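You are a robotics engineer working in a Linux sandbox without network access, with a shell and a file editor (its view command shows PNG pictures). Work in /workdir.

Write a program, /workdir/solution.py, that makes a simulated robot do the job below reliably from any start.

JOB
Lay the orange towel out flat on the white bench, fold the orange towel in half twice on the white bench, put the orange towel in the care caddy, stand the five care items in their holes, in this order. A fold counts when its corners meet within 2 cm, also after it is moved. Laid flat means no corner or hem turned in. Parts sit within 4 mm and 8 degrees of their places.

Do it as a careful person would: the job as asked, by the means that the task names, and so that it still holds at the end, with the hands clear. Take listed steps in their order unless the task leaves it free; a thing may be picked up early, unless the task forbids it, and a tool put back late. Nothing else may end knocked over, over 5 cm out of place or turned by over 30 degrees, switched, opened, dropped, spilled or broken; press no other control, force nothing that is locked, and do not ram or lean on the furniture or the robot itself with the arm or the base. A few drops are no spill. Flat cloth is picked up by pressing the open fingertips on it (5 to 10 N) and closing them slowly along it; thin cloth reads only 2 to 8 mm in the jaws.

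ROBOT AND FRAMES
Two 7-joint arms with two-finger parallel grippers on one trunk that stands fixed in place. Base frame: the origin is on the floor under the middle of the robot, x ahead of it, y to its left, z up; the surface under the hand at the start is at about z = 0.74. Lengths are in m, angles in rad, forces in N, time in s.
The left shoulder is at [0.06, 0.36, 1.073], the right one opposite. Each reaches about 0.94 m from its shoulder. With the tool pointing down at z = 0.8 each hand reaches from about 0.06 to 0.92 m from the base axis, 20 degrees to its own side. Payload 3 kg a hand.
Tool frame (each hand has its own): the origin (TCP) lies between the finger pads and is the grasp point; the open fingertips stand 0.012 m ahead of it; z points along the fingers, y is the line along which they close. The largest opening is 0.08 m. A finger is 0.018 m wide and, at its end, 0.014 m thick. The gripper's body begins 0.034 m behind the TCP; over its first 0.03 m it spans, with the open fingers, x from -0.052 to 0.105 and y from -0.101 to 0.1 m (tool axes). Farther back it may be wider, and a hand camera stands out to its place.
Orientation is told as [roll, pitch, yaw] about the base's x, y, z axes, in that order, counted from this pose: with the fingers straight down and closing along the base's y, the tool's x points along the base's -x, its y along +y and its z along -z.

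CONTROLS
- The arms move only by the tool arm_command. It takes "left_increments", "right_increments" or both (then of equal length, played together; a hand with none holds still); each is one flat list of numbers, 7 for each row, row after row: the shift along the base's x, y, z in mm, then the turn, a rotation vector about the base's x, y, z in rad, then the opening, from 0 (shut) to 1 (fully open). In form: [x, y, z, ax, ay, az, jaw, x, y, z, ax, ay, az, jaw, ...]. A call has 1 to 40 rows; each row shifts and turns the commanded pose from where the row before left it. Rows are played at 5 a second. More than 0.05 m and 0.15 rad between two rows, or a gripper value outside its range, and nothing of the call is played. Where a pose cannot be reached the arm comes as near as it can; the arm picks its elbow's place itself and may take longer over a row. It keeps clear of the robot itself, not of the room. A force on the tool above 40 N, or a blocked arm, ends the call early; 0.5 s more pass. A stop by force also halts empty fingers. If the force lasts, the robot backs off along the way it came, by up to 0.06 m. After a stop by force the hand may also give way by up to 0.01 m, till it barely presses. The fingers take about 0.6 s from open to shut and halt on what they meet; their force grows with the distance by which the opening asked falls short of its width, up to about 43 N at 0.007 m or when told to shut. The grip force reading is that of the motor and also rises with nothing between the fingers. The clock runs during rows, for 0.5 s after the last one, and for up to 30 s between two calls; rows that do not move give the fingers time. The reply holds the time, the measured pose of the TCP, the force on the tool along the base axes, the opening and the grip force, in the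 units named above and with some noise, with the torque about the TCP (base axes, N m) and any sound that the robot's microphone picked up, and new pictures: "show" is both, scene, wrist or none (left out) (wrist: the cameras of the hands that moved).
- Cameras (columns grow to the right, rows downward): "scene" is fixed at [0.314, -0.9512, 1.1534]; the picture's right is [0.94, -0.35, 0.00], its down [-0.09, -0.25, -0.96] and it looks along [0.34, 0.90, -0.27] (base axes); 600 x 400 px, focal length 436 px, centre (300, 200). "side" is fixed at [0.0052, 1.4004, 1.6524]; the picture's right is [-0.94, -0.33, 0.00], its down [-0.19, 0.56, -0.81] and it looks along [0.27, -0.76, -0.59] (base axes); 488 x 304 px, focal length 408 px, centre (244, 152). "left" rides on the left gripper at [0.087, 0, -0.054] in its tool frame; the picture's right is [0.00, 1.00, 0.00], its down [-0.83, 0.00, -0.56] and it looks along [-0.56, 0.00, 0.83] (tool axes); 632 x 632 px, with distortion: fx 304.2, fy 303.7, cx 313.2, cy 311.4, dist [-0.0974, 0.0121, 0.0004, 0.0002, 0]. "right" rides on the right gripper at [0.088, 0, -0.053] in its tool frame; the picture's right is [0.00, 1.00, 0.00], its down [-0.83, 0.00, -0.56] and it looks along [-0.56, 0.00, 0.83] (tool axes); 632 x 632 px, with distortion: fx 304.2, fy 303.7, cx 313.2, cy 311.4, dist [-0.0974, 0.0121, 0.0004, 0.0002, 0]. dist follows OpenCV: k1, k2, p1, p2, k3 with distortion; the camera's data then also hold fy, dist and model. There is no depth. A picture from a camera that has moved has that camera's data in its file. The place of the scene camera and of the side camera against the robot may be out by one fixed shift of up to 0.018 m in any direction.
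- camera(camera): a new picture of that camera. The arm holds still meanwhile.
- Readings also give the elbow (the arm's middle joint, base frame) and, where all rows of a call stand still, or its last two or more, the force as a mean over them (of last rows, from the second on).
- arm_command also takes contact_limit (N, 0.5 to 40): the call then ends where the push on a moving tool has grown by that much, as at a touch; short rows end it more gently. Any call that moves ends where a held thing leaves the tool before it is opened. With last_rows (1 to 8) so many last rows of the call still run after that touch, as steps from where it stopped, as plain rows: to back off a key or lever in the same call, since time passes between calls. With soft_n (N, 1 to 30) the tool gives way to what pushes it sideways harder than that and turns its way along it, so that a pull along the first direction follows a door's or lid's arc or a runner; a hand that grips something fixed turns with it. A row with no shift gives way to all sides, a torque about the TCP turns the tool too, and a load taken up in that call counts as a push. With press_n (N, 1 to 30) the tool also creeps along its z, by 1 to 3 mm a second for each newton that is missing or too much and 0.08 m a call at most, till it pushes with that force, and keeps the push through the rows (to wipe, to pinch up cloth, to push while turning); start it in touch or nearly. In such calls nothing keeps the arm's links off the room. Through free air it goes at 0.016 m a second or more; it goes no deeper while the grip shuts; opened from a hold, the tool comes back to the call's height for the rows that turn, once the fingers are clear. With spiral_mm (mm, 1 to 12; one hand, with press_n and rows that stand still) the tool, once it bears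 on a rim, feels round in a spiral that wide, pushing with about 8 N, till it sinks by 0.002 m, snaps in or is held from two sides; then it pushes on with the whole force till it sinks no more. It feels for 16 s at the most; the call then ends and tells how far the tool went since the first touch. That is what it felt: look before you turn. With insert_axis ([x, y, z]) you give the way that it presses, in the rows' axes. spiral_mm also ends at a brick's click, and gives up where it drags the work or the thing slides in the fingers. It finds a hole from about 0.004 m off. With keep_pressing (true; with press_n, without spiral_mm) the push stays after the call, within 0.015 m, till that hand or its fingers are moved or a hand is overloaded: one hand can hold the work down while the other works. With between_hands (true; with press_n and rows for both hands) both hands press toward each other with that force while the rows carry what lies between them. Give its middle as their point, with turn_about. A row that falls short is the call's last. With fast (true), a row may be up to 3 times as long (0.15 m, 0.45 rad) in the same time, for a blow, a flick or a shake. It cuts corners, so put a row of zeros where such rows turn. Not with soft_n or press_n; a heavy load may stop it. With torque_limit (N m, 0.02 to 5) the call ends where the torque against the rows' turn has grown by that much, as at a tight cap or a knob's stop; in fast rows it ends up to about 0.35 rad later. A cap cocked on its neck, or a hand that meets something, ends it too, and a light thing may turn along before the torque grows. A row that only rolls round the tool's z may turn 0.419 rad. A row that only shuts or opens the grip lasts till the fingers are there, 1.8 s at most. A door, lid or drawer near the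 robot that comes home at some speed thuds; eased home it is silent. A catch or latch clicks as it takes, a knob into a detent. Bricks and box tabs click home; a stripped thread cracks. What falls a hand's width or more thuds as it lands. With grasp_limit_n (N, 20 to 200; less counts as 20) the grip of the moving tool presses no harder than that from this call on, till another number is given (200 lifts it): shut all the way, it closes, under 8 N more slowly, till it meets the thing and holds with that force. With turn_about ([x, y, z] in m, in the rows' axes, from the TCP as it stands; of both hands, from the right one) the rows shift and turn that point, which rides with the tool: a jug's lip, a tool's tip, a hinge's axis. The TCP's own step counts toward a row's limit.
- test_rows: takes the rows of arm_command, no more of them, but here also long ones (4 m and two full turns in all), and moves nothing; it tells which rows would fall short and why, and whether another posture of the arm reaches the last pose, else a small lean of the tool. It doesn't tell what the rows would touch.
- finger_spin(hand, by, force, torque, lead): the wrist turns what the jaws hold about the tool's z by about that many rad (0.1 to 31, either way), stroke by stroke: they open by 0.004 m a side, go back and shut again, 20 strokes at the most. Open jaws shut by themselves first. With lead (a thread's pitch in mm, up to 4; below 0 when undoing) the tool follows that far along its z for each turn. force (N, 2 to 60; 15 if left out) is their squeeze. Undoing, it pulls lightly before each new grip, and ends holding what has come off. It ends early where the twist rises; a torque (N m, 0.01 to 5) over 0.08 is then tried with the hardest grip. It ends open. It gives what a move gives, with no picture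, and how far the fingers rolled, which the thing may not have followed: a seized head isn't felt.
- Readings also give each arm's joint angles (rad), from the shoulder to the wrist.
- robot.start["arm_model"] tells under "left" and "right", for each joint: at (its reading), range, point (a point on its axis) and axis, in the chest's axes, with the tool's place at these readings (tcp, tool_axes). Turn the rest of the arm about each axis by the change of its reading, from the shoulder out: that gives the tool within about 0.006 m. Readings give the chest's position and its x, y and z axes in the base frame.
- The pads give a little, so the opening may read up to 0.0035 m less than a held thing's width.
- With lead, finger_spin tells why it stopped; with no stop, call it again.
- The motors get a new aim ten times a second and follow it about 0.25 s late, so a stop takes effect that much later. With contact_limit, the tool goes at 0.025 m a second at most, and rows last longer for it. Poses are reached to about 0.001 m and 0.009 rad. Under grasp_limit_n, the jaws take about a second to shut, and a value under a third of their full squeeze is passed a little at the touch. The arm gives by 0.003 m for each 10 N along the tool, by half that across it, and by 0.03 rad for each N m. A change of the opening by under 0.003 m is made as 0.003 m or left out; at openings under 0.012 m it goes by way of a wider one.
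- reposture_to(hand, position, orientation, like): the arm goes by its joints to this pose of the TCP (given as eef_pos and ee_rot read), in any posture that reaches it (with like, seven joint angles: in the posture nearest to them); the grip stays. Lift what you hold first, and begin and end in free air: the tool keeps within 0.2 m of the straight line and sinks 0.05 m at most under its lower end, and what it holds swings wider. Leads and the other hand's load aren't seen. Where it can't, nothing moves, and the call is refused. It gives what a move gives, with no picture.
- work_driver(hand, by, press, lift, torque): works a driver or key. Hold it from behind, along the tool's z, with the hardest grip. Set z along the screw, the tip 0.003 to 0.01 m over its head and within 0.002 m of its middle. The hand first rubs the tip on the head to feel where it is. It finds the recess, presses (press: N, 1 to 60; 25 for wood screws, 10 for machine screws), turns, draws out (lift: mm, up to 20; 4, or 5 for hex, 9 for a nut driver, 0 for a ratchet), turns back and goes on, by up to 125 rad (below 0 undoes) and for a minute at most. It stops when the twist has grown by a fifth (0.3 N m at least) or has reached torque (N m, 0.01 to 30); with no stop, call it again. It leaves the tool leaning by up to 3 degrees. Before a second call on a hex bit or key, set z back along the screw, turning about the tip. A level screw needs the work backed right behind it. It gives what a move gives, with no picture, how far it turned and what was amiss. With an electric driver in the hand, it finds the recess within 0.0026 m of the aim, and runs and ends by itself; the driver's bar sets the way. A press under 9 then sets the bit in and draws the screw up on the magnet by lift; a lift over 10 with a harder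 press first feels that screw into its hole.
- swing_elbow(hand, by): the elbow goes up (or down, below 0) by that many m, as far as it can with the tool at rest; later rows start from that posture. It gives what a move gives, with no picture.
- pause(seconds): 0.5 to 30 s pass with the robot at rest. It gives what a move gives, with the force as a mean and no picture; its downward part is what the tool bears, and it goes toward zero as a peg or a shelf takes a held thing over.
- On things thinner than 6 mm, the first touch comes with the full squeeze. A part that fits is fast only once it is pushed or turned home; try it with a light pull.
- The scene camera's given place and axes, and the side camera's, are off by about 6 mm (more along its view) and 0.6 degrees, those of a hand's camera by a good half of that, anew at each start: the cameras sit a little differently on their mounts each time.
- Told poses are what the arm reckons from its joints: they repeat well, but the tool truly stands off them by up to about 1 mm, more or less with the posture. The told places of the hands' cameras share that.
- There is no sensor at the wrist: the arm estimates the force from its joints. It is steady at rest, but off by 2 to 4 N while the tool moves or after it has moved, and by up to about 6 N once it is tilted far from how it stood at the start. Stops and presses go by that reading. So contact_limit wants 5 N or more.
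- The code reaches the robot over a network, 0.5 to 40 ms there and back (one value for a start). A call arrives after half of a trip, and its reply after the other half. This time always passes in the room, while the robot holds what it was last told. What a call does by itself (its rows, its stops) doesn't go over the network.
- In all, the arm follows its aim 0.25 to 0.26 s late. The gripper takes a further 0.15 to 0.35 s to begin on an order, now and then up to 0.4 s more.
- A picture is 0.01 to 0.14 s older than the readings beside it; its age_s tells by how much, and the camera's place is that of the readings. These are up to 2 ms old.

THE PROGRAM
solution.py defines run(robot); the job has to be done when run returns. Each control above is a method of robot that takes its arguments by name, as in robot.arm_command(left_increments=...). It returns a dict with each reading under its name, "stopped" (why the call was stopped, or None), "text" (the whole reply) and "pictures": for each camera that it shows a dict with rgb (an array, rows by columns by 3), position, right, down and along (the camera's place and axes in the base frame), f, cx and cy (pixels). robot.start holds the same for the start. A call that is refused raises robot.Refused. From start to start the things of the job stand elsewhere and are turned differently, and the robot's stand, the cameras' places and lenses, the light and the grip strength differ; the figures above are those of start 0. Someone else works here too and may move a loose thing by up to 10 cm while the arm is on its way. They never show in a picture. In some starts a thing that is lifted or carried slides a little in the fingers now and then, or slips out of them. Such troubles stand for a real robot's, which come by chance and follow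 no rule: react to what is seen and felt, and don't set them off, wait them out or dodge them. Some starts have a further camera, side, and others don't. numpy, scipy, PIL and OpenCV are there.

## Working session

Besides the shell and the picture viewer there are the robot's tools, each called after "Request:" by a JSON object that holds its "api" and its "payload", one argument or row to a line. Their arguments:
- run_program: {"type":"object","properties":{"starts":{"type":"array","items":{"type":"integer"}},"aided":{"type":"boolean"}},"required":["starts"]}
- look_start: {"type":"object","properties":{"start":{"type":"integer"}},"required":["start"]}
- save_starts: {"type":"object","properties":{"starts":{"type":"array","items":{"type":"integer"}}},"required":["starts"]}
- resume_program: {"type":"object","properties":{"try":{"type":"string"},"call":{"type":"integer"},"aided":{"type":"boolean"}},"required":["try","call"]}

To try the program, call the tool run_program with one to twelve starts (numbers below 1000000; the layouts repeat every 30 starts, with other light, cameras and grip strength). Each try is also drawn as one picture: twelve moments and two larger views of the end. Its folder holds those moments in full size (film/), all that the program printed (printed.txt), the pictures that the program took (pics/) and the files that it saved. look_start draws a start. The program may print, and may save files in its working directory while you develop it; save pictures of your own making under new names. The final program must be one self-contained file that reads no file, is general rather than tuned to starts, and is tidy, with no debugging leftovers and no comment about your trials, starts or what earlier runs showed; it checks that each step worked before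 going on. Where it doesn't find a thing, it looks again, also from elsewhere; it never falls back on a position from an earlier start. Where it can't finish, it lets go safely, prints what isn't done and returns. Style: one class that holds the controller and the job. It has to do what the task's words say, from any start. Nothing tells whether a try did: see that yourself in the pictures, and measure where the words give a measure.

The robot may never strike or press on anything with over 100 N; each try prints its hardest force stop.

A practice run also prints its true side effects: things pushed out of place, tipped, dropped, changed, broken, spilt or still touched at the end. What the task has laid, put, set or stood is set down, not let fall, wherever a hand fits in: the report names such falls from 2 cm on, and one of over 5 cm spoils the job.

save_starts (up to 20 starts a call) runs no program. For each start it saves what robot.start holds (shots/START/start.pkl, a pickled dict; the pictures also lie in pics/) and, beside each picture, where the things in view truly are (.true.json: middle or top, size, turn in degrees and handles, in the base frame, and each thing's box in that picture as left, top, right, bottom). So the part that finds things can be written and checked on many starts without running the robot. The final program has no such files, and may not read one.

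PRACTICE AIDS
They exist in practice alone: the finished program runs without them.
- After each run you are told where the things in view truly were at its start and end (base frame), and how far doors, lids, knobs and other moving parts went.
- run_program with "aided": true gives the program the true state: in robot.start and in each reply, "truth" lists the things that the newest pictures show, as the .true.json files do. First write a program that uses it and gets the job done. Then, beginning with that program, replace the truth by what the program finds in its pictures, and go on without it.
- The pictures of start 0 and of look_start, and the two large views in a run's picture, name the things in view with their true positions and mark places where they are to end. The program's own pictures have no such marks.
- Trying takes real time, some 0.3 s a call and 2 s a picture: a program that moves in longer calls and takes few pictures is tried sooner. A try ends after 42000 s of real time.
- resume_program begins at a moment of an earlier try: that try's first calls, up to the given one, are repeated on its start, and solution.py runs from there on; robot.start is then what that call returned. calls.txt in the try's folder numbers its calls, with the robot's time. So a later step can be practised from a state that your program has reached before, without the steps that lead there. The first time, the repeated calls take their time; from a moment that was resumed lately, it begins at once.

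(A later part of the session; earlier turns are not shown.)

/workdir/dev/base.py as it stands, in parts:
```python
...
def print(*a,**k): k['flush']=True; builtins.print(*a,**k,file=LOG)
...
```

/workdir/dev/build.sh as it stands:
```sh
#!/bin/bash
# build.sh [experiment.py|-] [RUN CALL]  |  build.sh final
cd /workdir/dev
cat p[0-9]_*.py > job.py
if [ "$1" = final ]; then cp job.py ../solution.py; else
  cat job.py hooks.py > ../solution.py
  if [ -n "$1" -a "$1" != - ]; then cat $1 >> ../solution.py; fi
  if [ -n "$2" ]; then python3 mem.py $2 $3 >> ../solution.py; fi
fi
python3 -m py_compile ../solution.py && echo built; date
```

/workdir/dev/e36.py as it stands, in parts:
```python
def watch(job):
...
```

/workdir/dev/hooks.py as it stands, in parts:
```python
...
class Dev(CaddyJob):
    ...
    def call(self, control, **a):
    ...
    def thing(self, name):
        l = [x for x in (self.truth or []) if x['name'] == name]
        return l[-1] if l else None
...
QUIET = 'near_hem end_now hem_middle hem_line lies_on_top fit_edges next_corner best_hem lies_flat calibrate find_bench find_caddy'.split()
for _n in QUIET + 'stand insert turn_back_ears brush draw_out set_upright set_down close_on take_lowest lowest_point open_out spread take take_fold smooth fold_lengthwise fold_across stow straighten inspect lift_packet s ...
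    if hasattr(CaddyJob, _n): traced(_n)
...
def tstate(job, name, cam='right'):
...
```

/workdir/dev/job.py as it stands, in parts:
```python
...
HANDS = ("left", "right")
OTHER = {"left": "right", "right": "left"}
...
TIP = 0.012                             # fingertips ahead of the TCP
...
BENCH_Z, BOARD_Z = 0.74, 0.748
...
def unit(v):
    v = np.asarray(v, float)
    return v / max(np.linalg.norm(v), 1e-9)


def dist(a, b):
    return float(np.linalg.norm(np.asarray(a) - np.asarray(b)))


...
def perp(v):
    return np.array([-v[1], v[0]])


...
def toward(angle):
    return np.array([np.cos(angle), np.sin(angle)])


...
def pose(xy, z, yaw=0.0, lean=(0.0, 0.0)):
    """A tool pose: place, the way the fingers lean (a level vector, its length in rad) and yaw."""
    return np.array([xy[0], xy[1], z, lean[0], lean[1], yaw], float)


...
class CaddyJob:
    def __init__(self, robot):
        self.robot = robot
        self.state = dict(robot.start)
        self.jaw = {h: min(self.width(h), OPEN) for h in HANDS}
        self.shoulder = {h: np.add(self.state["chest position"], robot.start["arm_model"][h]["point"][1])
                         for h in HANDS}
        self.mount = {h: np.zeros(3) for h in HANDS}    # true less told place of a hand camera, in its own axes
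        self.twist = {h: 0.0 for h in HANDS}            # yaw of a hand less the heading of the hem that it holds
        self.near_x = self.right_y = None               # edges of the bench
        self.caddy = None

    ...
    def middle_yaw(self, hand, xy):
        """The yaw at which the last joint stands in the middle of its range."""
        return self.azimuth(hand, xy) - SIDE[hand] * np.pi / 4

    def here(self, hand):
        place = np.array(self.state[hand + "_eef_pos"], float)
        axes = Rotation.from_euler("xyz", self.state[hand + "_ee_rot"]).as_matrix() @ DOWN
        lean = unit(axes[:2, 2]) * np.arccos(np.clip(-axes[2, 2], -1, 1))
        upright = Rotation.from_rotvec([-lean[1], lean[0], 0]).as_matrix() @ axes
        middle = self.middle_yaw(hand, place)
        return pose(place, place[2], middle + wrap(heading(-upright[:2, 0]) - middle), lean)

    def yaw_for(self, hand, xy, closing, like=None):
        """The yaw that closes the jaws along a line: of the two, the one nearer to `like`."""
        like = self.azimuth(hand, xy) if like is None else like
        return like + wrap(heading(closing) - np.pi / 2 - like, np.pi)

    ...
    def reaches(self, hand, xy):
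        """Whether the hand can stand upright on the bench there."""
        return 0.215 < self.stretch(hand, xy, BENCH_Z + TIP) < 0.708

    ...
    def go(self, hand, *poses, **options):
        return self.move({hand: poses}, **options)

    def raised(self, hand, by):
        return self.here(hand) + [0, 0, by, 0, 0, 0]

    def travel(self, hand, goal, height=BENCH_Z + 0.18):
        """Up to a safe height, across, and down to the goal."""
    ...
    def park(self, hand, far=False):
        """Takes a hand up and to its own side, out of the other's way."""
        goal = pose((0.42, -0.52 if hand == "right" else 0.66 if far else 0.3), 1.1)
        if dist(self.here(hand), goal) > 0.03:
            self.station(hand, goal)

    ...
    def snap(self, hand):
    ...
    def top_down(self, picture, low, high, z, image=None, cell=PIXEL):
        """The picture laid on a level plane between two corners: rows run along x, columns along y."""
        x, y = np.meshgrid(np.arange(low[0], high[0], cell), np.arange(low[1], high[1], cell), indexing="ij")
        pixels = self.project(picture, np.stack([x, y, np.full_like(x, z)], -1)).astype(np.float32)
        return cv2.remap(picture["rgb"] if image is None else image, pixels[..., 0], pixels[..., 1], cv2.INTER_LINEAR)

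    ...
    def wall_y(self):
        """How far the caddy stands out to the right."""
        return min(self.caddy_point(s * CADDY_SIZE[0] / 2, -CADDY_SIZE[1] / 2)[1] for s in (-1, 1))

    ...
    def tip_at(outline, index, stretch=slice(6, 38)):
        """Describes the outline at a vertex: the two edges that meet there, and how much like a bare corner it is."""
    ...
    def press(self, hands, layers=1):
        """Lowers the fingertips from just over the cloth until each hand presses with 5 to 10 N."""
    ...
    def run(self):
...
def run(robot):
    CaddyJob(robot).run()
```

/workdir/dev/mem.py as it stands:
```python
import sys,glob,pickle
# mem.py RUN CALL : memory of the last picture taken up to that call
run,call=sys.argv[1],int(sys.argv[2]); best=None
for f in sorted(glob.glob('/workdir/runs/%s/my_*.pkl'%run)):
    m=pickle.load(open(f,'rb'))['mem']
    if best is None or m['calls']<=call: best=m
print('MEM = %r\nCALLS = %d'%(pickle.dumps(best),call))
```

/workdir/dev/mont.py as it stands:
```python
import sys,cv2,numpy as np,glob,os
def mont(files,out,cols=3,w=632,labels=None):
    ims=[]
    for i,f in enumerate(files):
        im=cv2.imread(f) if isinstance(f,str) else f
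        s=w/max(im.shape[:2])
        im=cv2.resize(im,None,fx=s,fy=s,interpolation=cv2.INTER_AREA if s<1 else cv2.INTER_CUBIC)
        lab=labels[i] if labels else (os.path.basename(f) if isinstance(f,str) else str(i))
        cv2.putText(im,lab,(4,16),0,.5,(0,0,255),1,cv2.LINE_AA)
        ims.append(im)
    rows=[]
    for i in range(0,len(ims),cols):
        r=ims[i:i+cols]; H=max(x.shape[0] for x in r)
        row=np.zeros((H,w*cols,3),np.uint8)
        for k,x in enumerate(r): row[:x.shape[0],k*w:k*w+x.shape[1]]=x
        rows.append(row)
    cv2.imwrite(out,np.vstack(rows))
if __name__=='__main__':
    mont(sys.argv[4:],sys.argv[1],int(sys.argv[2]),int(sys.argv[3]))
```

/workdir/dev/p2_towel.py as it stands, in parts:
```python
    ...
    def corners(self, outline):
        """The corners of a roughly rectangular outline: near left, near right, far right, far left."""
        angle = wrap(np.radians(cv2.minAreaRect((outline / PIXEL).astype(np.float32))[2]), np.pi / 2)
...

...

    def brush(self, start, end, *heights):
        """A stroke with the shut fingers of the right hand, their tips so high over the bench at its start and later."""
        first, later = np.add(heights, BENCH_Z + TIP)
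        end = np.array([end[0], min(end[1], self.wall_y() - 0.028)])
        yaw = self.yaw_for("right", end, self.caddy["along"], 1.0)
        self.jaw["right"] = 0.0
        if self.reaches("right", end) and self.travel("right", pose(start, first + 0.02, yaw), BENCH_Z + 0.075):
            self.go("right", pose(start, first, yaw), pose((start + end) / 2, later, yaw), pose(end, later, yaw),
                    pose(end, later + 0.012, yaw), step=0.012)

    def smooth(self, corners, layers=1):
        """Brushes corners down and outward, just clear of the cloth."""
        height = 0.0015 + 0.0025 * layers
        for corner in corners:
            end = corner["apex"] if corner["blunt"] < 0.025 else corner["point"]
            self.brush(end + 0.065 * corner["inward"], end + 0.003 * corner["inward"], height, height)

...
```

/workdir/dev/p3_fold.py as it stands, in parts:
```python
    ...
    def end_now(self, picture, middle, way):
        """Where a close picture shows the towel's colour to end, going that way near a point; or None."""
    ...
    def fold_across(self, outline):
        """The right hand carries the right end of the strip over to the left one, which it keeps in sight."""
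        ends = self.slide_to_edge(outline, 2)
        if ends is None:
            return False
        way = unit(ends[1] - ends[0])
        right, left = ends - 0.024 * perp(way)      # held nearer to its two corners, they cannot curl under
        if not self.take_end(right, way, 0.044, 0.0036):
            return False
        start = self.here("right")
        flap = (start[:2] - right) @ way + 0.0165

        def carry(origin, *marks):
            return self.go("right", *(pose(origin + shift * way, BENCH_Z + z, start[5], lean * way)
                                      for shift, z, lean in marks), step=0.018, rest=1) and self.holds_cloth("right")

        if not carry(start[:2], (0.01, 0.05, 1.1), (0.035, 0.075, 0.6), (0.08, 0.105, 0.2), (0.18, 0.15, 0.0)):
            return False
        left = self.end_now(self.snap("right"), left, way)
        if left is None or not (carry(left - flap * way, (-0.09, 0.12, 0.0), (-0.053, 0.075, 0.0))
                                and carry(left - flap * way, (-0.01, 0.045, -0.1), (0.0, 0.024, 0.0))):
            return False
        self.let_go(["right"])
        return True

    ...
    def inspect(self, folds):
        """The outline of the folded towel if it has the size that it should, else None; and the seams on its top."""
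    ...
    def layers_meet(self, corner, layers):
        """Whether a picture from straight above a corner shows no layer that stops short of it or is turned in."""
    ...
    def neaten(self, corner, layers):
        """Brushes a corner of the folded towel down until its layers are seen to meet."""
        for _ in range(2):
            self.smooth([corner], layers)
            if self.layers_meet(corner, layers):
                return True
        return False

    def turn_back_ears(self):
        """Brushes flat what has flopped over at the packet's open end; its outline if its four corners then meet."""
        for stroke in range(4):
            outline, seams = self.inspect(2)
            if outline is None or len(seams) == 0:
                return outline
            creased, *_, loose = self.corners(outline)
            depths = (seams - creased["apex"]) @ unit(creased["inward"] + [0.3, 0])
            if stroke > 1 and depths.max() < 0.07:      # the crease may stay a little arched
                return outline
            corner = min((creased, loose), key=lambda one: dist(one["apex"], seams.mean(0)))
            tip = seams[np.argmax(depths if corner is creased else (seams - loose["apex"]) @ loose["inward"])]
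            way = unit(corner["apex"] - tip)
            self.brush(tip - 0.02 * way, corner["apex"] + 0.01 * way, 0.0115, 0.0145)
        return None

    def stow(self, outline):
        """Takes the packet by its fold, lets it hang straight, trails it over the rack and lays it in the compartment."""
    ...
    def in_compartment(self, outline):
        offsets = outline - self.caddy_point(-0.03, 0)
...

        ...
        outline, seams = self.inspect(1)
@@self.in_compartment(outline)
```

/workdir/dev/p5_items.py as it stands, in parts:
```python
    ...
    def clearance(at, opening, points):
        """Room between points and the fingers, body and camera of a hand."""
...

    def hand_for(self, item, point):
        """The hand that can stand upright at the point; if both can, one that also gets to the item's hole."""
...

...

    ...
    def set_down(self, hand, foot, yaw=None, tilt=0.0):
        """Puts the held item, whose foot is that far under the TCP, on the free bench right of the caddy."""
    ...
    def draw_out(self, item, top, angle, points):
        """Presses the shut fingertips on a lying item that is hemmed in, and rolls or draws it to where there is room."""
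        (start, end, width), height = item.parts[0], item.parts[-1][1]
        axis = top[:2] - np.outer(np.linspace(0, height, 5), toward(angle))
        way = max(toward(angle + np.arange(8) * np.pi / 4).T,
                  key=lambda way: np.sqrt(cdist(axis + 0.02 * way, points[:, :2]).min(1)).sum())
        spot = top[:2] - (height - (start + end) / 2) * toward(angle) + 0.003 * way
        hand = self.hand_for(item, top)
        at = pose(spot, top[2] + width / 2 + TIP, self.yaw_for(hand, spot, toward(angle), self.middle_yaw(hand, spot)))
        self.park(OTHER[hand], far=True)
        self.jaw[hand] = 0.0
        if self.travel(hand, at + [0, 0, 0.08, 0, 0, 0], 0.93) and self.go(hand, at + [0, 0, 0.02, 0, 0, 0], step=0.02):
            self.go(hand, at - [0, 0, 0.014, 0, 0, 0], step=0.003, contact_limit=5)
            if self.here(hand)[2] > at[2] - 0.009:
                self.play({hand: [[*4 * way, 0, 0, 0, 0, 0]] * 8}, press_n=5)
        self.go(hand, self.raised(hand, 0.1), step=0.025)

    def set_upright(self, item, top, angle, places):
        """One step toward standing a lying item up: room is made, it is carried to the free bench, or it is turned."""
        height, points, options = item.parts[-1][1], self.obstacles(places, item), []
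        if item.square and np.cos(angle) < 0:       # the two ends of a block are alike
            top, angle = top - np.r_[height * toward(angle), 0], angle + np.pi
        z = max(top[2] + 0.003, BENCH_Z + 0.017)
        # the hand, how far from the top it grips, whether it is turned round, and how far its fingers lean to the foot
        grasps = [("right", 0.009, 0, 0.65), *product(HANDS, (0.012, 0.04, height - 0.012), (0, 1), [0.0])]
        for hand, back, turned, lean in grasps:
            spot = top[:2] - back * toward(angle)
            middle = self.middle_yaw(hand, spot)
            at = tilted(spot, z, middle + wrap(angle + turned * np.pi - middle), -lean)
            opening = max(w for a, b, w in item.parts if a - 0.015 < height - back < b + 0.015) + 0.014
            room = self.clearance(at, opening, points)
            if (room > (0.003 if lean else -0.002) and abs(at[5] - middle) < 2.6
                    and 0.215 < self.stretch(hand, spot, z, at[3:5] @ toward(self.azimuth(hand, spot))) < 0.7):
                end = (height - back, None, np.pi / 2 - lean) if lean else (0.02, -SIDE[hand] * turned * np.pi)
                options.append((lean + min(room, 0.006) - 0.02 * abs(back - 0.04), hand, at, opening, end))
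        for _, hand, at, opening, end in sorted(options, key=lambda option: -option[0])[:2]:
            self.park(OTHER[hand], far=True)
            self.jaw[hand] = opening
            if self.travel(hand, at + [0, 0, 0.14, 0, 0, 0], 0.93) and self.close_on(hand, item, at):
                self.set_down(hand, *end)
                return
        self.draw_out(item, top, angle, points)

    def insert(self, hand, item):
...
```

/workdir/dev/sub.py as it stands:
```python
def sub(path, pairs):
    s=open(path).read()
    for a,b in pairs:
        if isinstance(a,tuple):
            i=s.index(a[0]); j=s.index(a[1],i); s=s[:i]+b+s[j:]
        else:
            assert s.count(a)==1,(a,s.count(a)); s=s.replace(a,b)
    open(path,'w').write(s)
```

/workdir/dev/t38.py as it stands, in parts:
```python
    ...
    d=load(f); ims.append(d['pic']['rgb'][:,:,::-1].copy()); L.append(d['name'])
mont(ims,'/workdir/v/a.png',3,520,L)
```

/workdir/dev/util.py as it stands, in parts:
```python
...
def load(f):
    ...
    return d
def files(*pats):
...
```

```bash
cd /workdir/dev; python3 - <<'E'
from sub import sub
sub('p3_fold.py', [
('''@@self.in_compartment(outline)''','''        if outline is None or len(seams) or not all(self.neaten(corner, 2) for corner in self.corners(outline)[2:]):
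            return False
        outline = self.turn_back_ears() if self.fold_across(outline) else None
        if outline is None or not (self.neaten(self.corners(outline)[3], 4) and self.stow(outline)):
            return False
        outline, seams = self.inspect(2)
        return (outline is not None and len(seams) == 0 and self.in_compartment(outline)
                and self.layers_meet(self.corners(outline)[3], 7))'''),
('''            self.brush(tip - 0.02 * way, corner["apex"] + 0.01 * way, 0.0115, 0.0145)''',
 '''            self.brush(tip - 0.02 * way, corner["apex"] + 0.01 * way, EAR)'''),
])
sub('p2_towel.py', [
(('''    def brush(self, start, end, *heights):''','''    def smooth('''),
'''    def brush(self, start, end, heights):
        """A stroke with the shut fingers of the right hand, their tips at these heights over the bench along its way."""
        end = np.array([end[0], min(end[1], self.wall_y() - 0.028)])
        yaw = self.yaw_for("right", end, self.caddy["along"], 1.0)
        stroke = [pose(xy, BENCH_Z + TIP + z, yaw) for xy, z in zip(np.linspace(start, end, len(heights)), heights)]
        up = np.array([0, 0, 0.02, 0, 0, 0])
        self.jaw["right"] = 0.0
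        if self.reaches("right", end) and self.travel("right", stroke[0] + up, BENCH_Z + 0.075):
            self.go("right", *stroke, stroke[-1] + up, step=0.012)

'''),
('''end + 0.003 * corner["inward"], height, height)''','''end + 0.003 * corner["inward"], (height, height))'''),
])
sub('p5_items.py', [
('''        grasps = [("right", 0.009, 0, 0.65), *product(HANDS, (0.012, 0.04, height - 0.012), (0, 1), [0.0])]
''','''        grasps = list(product(HANDS, (0.012, 0.04, height - 0.012), (0, 1), [0.0]))
        if top[0] > self.near_x + 0.08:
            grasps.append(("right", 0.009, 0, 0.65))
'''),
('''                self.set_down(hand, *end)
                return
''','''                self.set_down(hand, *end)
                return
            self.park(hand, far=True)
'''),
(('''        (start, end, width), height = item.parts[0], item.parts[-1][1]''','''        self.park(OTHER[hand], far=True)
        self.jaw[hand] = 0.0'''),
'''        hand, height = self.hand_for(item, top), item.parts[-1][1]
        axis = top[:2] - np.outer(np.linspace(0, height, 5), toward(angle))
        ways = [way for way in toward(angle + np.arange(8) * np.pi / 4).T if way[0] > 0 or axis[:, 0].min() > self.near_x + 0.07]
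        way = max(ways, key=lambda way: np.sqrt(cdist(axis + 0.02 * way, points[:, :2]).min(1)).sum())
        presses = [pose(top[:2] - (height - (start + end) / 2) * toward(angle) + 0.003 * way, top[2] + width / 2 + TIP,
                        self.middle_yaw(hand, top) + turn)
                   for start, end, width in item.parts for turn in sorted(np.arange(-6, 7) * np.pi / 8, key=abs)]
        at = max(presses, key=lambda at: min(self.clearance(at - [0, 0, 0.005, 0, 0, 0], 0.0, points), 0.003))
'''),
])
E
cat watch.txt > e37.py; cat >> e37.py <<'E'
ROUNDS = 2
EAR = (0.0115, 0.0145, 0.0145, 0.022, 0.03)
def experiment(job):
    watch(job); job.T0 = None
    job.call('camera', camera='right')
    T = np.array(job.thing('orange towel')['own_corners']); job.T0 = [0, 1, 2, 3]
    o = job.turn_back_ears()
    if o is not None: print(job.neaten(job.corners(o)[3], 4)); job.inspect(2)
E
sed -i 's/turn_back_ears brush/turn_back_ears layers_meet brush/' hooks.py
./build.sh e37.py 069_start531 196
```

```text
built
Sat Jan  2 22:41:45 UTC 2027
```

Request:
{"api": "resume_program", "payload": {
  "try": "069_start531",
  "call": 196,
  "aided": true
}}

```text
start 531: the program ran to its end; ended at 448 s after 23 calls; force stops 0; side effects: none; picture: runs/070_start531/film.png
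truly, at the start (base frame, m): orange towel middle [0.596, -0.22, 0.759], its own corners [[0.604, -0.323, 0.757], [0.562, -0.259, 0.741], [0.68, -0.15, 0.76], [0.52, -0.25, 0.756]], 23% lying open; white bench top [0.69, 0.129, 0.74], turned 90.0 degrees; care caddy top [0.465, 0.104, 0.744], turned 90.0 degrees; green solution bottle middle [0.542, 0.299, 0.794], turned -90.0 degrees; mini whitener bottle middle [0.356, 0.299, 0.788], turned -90.0 degrees; round dauber brush middle [0.602, 0.299, 0.79], turned -90.0 degrees; suede eraser middle [0.478, 0.299, 0.779], turned -90.0 degrees; cedar block middle [0.416, 0.299, 0.775], turned -90.0 degrees; stock board middle [0.48, 0.299, 0.744], turned -90.0 degrees; care caddy middle [0.495, 0.104, 0.758], turned -90.0 degrees; folded grey shorts middle [0.486, 0.529, 0.764], turned -89.0 degrees; folded black shorts middle [0.478, 0.526, 0.748], turned -91.0 degrees
truly, at the end (base frame, m): orange towel middle [0.487, -0.174, 0.745], its own corners [[0.545, -0.081, 0.756], [0.55, -0.08, 0.754], [0.56, -0.08, 0.743], [0.556, -0.078, 0.741]], 26% lying open; white bench top [0.69, 0.129, 0.74], turned 90.0 degrees; care caddy top [0.465, 0.104, 0.744], turned 90.0 degrees; green solution bottle middle [0.542, 0.299, 0.794], turned -90.0 degrees; mini whitener bottle middle [0.356, 0.299, 0.788], turned -90.0 degrees; round dauber brush middle [0.602, 0.299, 0.79], turned -90.0 degrees; suede eraser middle [0.478, 0.299, 0.779], turned -90.0 degrees; cedar block middle [0.416, 0.299, 0.775], turned -90.0 degrees; stock board middle [0.48, 0.299, 0.744], turned -90.0 degrees; care caddy middle [0.495, 0.104, 0.758], turned -90.0 degrees; folded grey shorts middle [0.486, 0.529, 0.764], turned -89.0 degrees;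 folded black shorts middle [0.478, 0.526, 0.748], turned -91.0 degrees
f2:21 s1151; f2:21 s0; False
f2:20 s0;
```

```bash
cd /workdir/runs; grep -v '^      #' 070_start531/log.txt | cut -c1-170; cd ../dev; cat > t40.py <<'E'
import sys
from util import *
# close looks of layers_meet
tiles = []
for f in files(*[a + '*/my_*_layers_meet.pkl' for a in sys.argv[1:]]):
    d = load(f); p = d['pic']; j = d['job']; c = p['position'][:2]; e = -1; G = []
    layers = 7 if c[1] > j.wall_y() else 4
    if 'orange towel' in d['T']:
        T = np.array(d['T']['orange towel']['own_corners']); G = T
        if np.ptp(T[:, 1]) > 0.2: layers = 2; G = T[np.abs(T[:, 1] - c[1]) < 0.15]
        e = max([dist(a, b) for a, b in combinations(G, 2)] or [0])
    z = 0.74 + 0.0015 * layers; low = c - 0.05
    v = np.ascontiguousarray(j.top_down(p, low, c + 0.05, z, cell=0.0005)[:200,:200][::-1, ::-1])
    px = lambda q: tuple((199 - (q[:2] - low)[::-1] / 0.0005).round().astype(int).tolist())
    o = j.outline(p, c, 0.07, z); depth = 0; b = 0
    if o is not None:
        s = j.seams(p, o, z, 0.005); s = s[np.linalg.norm(s - c, axis=1) < 0.05]
        for q in s: cv2.circle(v, px(q), 0, (255, 255, 0), -1)
        depth = np.sort(cdist(s, o).min(1))[-min(8, len(s))] if len(s) else 0
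        b = j.tip_at(o, np.argmin(o @ unit(o.mean(0) - c)), slice(18, 45))['blunt']
    for q in G: cv2.circle(v, px(q), 2, (0, 0, 255), -1)
    cv2.putText(v, d['name'][5:12] + ' L%d e%.0f d%.0f b%.0f' % (layers, 1000 * e, 1000 * depth, 1000 * b), (2, 12), 0, 0.42, (255, 0, 0) if e > 0.0195 else (0, 0, 0)); tiles.append(v)
n = min(8, len(tiles)); print(len(tiles)); k = int(os.environ.get('K', 0)); tiles = tiles[k:k + 48]; tiles += [tiles[0] * 0] * (-len(tiles) % n)
cv2.imwrite('/workdir/v/a.png', np.vstack([np.hstack(tiles[i:i + n]) for i in range(0, len(tiles), n)])[:, :, ::-1])
E
python3 t40.py 070
```

```text
> turn_back_ears 
> inspect 2 
   PIC 1 #199 right inspect ([[0.544, -0.081, 0.757], [0.549, -0.082, 0.757], [0.56, -0.08, 0.743], [0.556, -0.078, 0.741]], 0.26)
   PIC 2 #201 right inspect ([[0.544, -0.081, 0.757], [0.549, -0.082, 0.757], [0.56, -0.08, 0.743], [0.556, -0.078, 0.741]], 0.26)
< inspect (<(673, 2)>, <(1151, 2)>) t=410 #201 real=941
STATE fold2 L [-12  -3  16]=20 R [-11  -2  14]=18 in [ 5 -1  0]=5 out [ 4 -2  2]=5 z [16 16  2  0] w 79.6 79.6 | [ 0.544 -0.081  0.549 -0.082  0.56  -0.08   0.556 -0.078]
CHECK 2 worst 21 s1151
> brush [ 0.532 -0.173] [ 0.405 -0.075] (0.0115, 0.0145, 0.0145, 0.0220, 0.0300) 
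< brush None t=418 #203 real=955
> inspect 2 
   PIC 3 #205 right inspect ([[0.545, -0.081, 0.757], [0.55, -0.08, 0.754], [0.56, -0.08, 0.743], [0.556, -0.078, 0.741]], 0.26)
   PIC 4 #207 right inspect ([[0.545, -0.081, 0.757], [0.55, -0.08, 0.754], [0.56, -0.08, 0.743], [0.556, -0.078, 0.741]], 0.26)
< inspect (<(677, 2)>, []) t=424 #207 real=961
STATE fold2 L [-11  -3  16]=20 R [-10   0  11]=15 in [ 5  1 -3]=6 out [ 4 -2  2]=5 z [16 13  2  0] w 79.6 80.0 | [ 0.545 -0.081  0.55  -0.08   0.56  -0.08   0.556 -0.078]
CHECK 2 worst 21 s0
< turn_back_ears <(677, 2)> t=424 #207 real=961
> smooth (tip[ 0.557 -0.077] a88 f2.4 l0.044/0.188) 4 
> brush [ 0.513 -0.125] [ 0.555 -0.079] (0.0115, 0.0115) 
< brush None t=430 #209 real=970
< smooth None t=430 #209 real=970
> layers_meet tip[ 0.557 -0.077] a88 f2.4 l0.044/0.188 4 
   PIC 5 #211 right layers_meet ([[0.545, -0.081, 0.756], [0.55, -0.08, 0.754], [0.56, -0.08, 0.743], [0.556, -0.078, 0.741]], 0.26)
< layers_meet False t=434 #211 real=974
> smooth (tip[ 0.557 -0.077] a88 f2.4 l0.044/0.188) 4 
> brush [ 0.513 -0.125] [ 0.555 -0.079] (0.0115, 0.0115) 
< brush None t=440 #213 real=982
< smooth None t=440 #213 real=982
> layers_meet tip[ 0.557 -0.077] a88 f2.4 l0.044/0.188 4 
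   PIC 6 #215 right layers_meet ([[0.545, -0.081, 0.756], [0.55, -0.08, 0.754], [0.56, -0.08, 0.743], [0.556, -0.078, 0.741]], 0.26)
< layers_meet False t=444 #215 real=986
> inspect 2 
   PIC 7 #217 right inspect ([[0.545, -0.081, 0.756], [0.55, -0.08, 0.754], [0.56, -0.08, 0.743], [0.556, -0.078, 0.741]], 0.26)
   PIC 8 #219 right inspect ([[0.545, -0.081, 0.756], [0.55, -0.08, 0.754], [0.56, -0.08, 0.743], [0.556, -0.078, 0.741]], 0.26)
< inspect (<(677, 2)>, []) t=448 #219 real=990
STATE fold2 L [-11  -3  15]=19 R [-10   0  11]=15 in [ 5  1 -2]=5 out [ 4 -2  2]=5 z [15 13  2  0] w 79.6 80.0 | [ 0.545 -0.081  0.55  -0.08   0.56  -0.08   0.556 -0.078]
CHECK 2 worst 20 s0
END {mount: {left: [0.001 0.001 0.001], right: [ 0.002  0.    -0.001]}, near_x: 0.2910, right_y: -0.4580, caddy: {middle: [0.497 0.104], along: [1. 0.]}}
2
```

View /workdir/v/a.png

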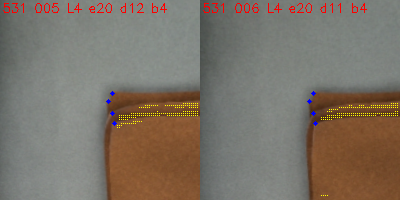

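```bash
cd /workdir/dev; cat watch.txt > e37.py; cat >> e37.py <<'E'
ROUNDS = 2
EAR = (0.0115, 0.0145, 0.016, 0.025, 0.03)
def experiment(job):
    watch(job); job.T0 = [0, 1, 2, 3]
    o = job.turn_back_ears(); c = job.corners(o)[3]
    for inset, secs, dy in ((0.018, 2, 0), (0.018, 10, 0), (0.03, 3, -0.02), (0.012, 3, 0)):
        spot = c['apex'] + inset * c['inward'] + [0, dy]; job.jaw['right'] = 0.0
        job.travel('right', pose(spot, BENCH_Z + 0.05, 0.8), BENCH_Z + 0.08)
        job.go('right', pose(spot, BENCH_Z + TIP + 0.018, 0.8), step=0.02, rest=1); job.press(['right'], 4)
        job.call('pause', seconds=secs); job.go('right', job.raised('right', 0.06), step=0.02)
        job.layers_meet(c, 4); tstate(job, 'pat', None)
E
./build.sh e37.py 069_start531 196
```

```text
built
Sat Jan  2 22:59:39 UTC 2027
```

Request:
{"api": "resume_program", "payload": {
  "try": "069_start531",
  "call": 196,
  "aided": true
}}

```text
start 531: the program ran to its end; ended at 490 s after 46 calls; force stops 0; side effects: none; picture: runs/071_start531/film.png
truly, at the start (base frame, m): orange towel middle [0.596, -0.22, 0.759], its own corners [[0.604, -0.323, 0.757], [0.562, -0.259, 0.741], [0.68, -0.15, 0.76], [0.52, -0.25, 0.756]], 23% lying open; white bench top [0.69, 0.129, 0.74], turned 90.0 degrees; care caddy top [0.465, 0.104, 0.744], turned 90.0 degrees; green solution bottle middle [0.542, 0.299, 0.794], turned -90.0 degrees; mini whitener bottle middle [0.356, 0.299, 0.788], turned -90.0 degrees; round dauber brush middle [0.602, 0.299, 0.79], turned -90.0 degrees; suede eraser middle [0.478, 0.299, 0.779], turned -90.0 degrees; cedar block middle [0.416, 0.299, 0.775], turned -90.0 degrees; stock board middle [0.48, 0.299, 0.744], turned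 -90.0 degrees; care caddy middle [0.495, 0.104, 0.758], turned -90.0 degrees; folded grey shorts middle [0.486, 0.529, 0.764], turned -89.0 degrees; folded black shorts middle [0.478, 0.526, 0.748], turned -91.0 degrees
truly, at the end (base frame, m): orange towel middle [0.487, -0.174, 0.745], its own corners [[0.547, -0.08, 0.754], [0.55, -0.08, 0.752], [0.56, -0.08, 0.743], [0.556, -0.078, 0.741]], 26% lying open; white bench top [0.69, 0.129, 0.74], turned 90.0 degrees; care caddy top [0.465, 0.104, 0.744], turned 90.0 degrees; green solution bottle middle [0.542, 0.299, 0.794], turned -90.0 degrees; mini whitener bottle middle [0.356, 0.299, 0.788], turned -90.0 degrees; round dauber brush middle [0.602, 0.299, 0.79], turned -90.0 degrees; suede eraser middle [0.478, 0.299, 0.779], turned -90.0 degrees; cedar block middle [0.416, 0.299, 0.775], turned -90.0 degrees; care caddy middle [0.495, 0.104, 0.758], turned -90.0 degrees; stock board middle [0.48, 0.299, 0.744], turned -90.0 degrees; folded grey shorts middle [0.486, 0.529, 0.764], turned -89.0 degrees; folded black shorts middle [0.478, 0.526, 0.748], turned -91.0 degrees
f2:21 s1150; f2:21 s0;
```

```bash
cd /workdir/runs; grep -E 'STATE|< layers' 071_start531/log.txt | cut -c1-130
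```

```text
STATE fold2 L [-12  -3  16]=20 R [-11  -2  14]=18 in [ 5 -1  0]=5 out [ 4 -2  2]=5 z [16 16  2  0] w 79.6 79.6 | [ 0.544 -0.081  0
STATE fold2 L [-11  -3  16]=20 R [-10   0  11]=15 in [ 5  1 -3]=6 out [ 4 -2  2]=5 z [16 13  2  0] w 79.6 80.0 | [ 0.545 -0.081  0
< layers_meet False t=438 #215 real=68
STATE pat L [-10  -3  13]=17 R [-10   0  10]=14 in [ 4  1 -1]=4 out [ 4 -2  2]=5 z [13 12  2  0] w 79.6 0.0 | [ 0.546 -0.081  0.55
< layers_meet False t=460 #224 real=136
STATE pat L [-10  -3  13]=17 R [-10   0  10]=14 in [ 4  1 -1]=4 out [ 4 -2  2]=5 z [13 12  2  0] w 79.6 0.0 | [ 0.546 -0.081  0.55
< layers_meet False t=475 #233 real=174
STATE pat L [-10  -3  13]=17 R [-11   0  10]=15 in [ 4  1 -1]=4 out [ 5 -2  2]=6 z [13 12  2  0] w 79.6 0.0 | [ 0.546 -0.081  0.55
< layers_meet False t=490 #242 real=214
STATE pat L [-9 -2 13]=16 R [-10   0   9]=13 in [ 3  0 -2]=4 out [ 4 -2  2]=5 z [13 11  2  0] w 79.6 0.0 | [ 0.547 -0.08   0.55  -
```

```bash
cd /workdir/dev; python3 - <<'E'
from sub import sub
sub('p3_fold.py', [
('corner["apex"] + 0.01 * way, EAR)', 'corner["apex"] + 0.01 * way, (0.0115, 0.0145, 0.0145, 0.022, 0.03))'),
('''        """Brushes a corner of the folded towel down until its layers are seen to meet."""
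        for _ in range(2):
            self.smooth([corner], layers)
''','''        """Brushes and pats a corner of the folded towel down until its layers are seen to meet."""
        spot = corner["apex"] + 0.018 * corner["inward"]
        for _ in range(2):
            self.smooth([corner], layers)
            if self.go("right", *(pose(spot, BENCH_Z + z, self.here("right")[5]) for z in (0.05, TIP + 0.018)), step=0.02, rest=1):
                self.press(["right"], layers)
'''),
('''        left = self.end_now(self.snap("right"), left, way)
''','''        left = self.end_now(self.snap("right"), left - 0.003 * perp(way), way)
'''),
])
E
grep -n 'look_over' p5_items.py | head -3; sed -n '/def look_over/,/return self.snap/p' p5_items.py | tail -3
cat watch.txt > e38.py; cat >> e38.py <<'E'
ROUNDS = 4
def experiment(job):
    watch(job)
    job.run()
    tstate(job, 'end', 'left')
E
./build.sh e38.py
```

```text
137:    def look_over(self, hand, point, yaw):
154:        picture = self.look_over(hand, top, yaw)
            goals.append((np.linalg.norm(goal[3:5]) + 0.05 * abs(turn) + 5 * cramped, goal))
        self.travel(hand, min(goals, key=lambda pair: pair[0])[1])
        return self.snap(hand)
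built
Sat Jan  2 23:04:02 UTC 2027
```

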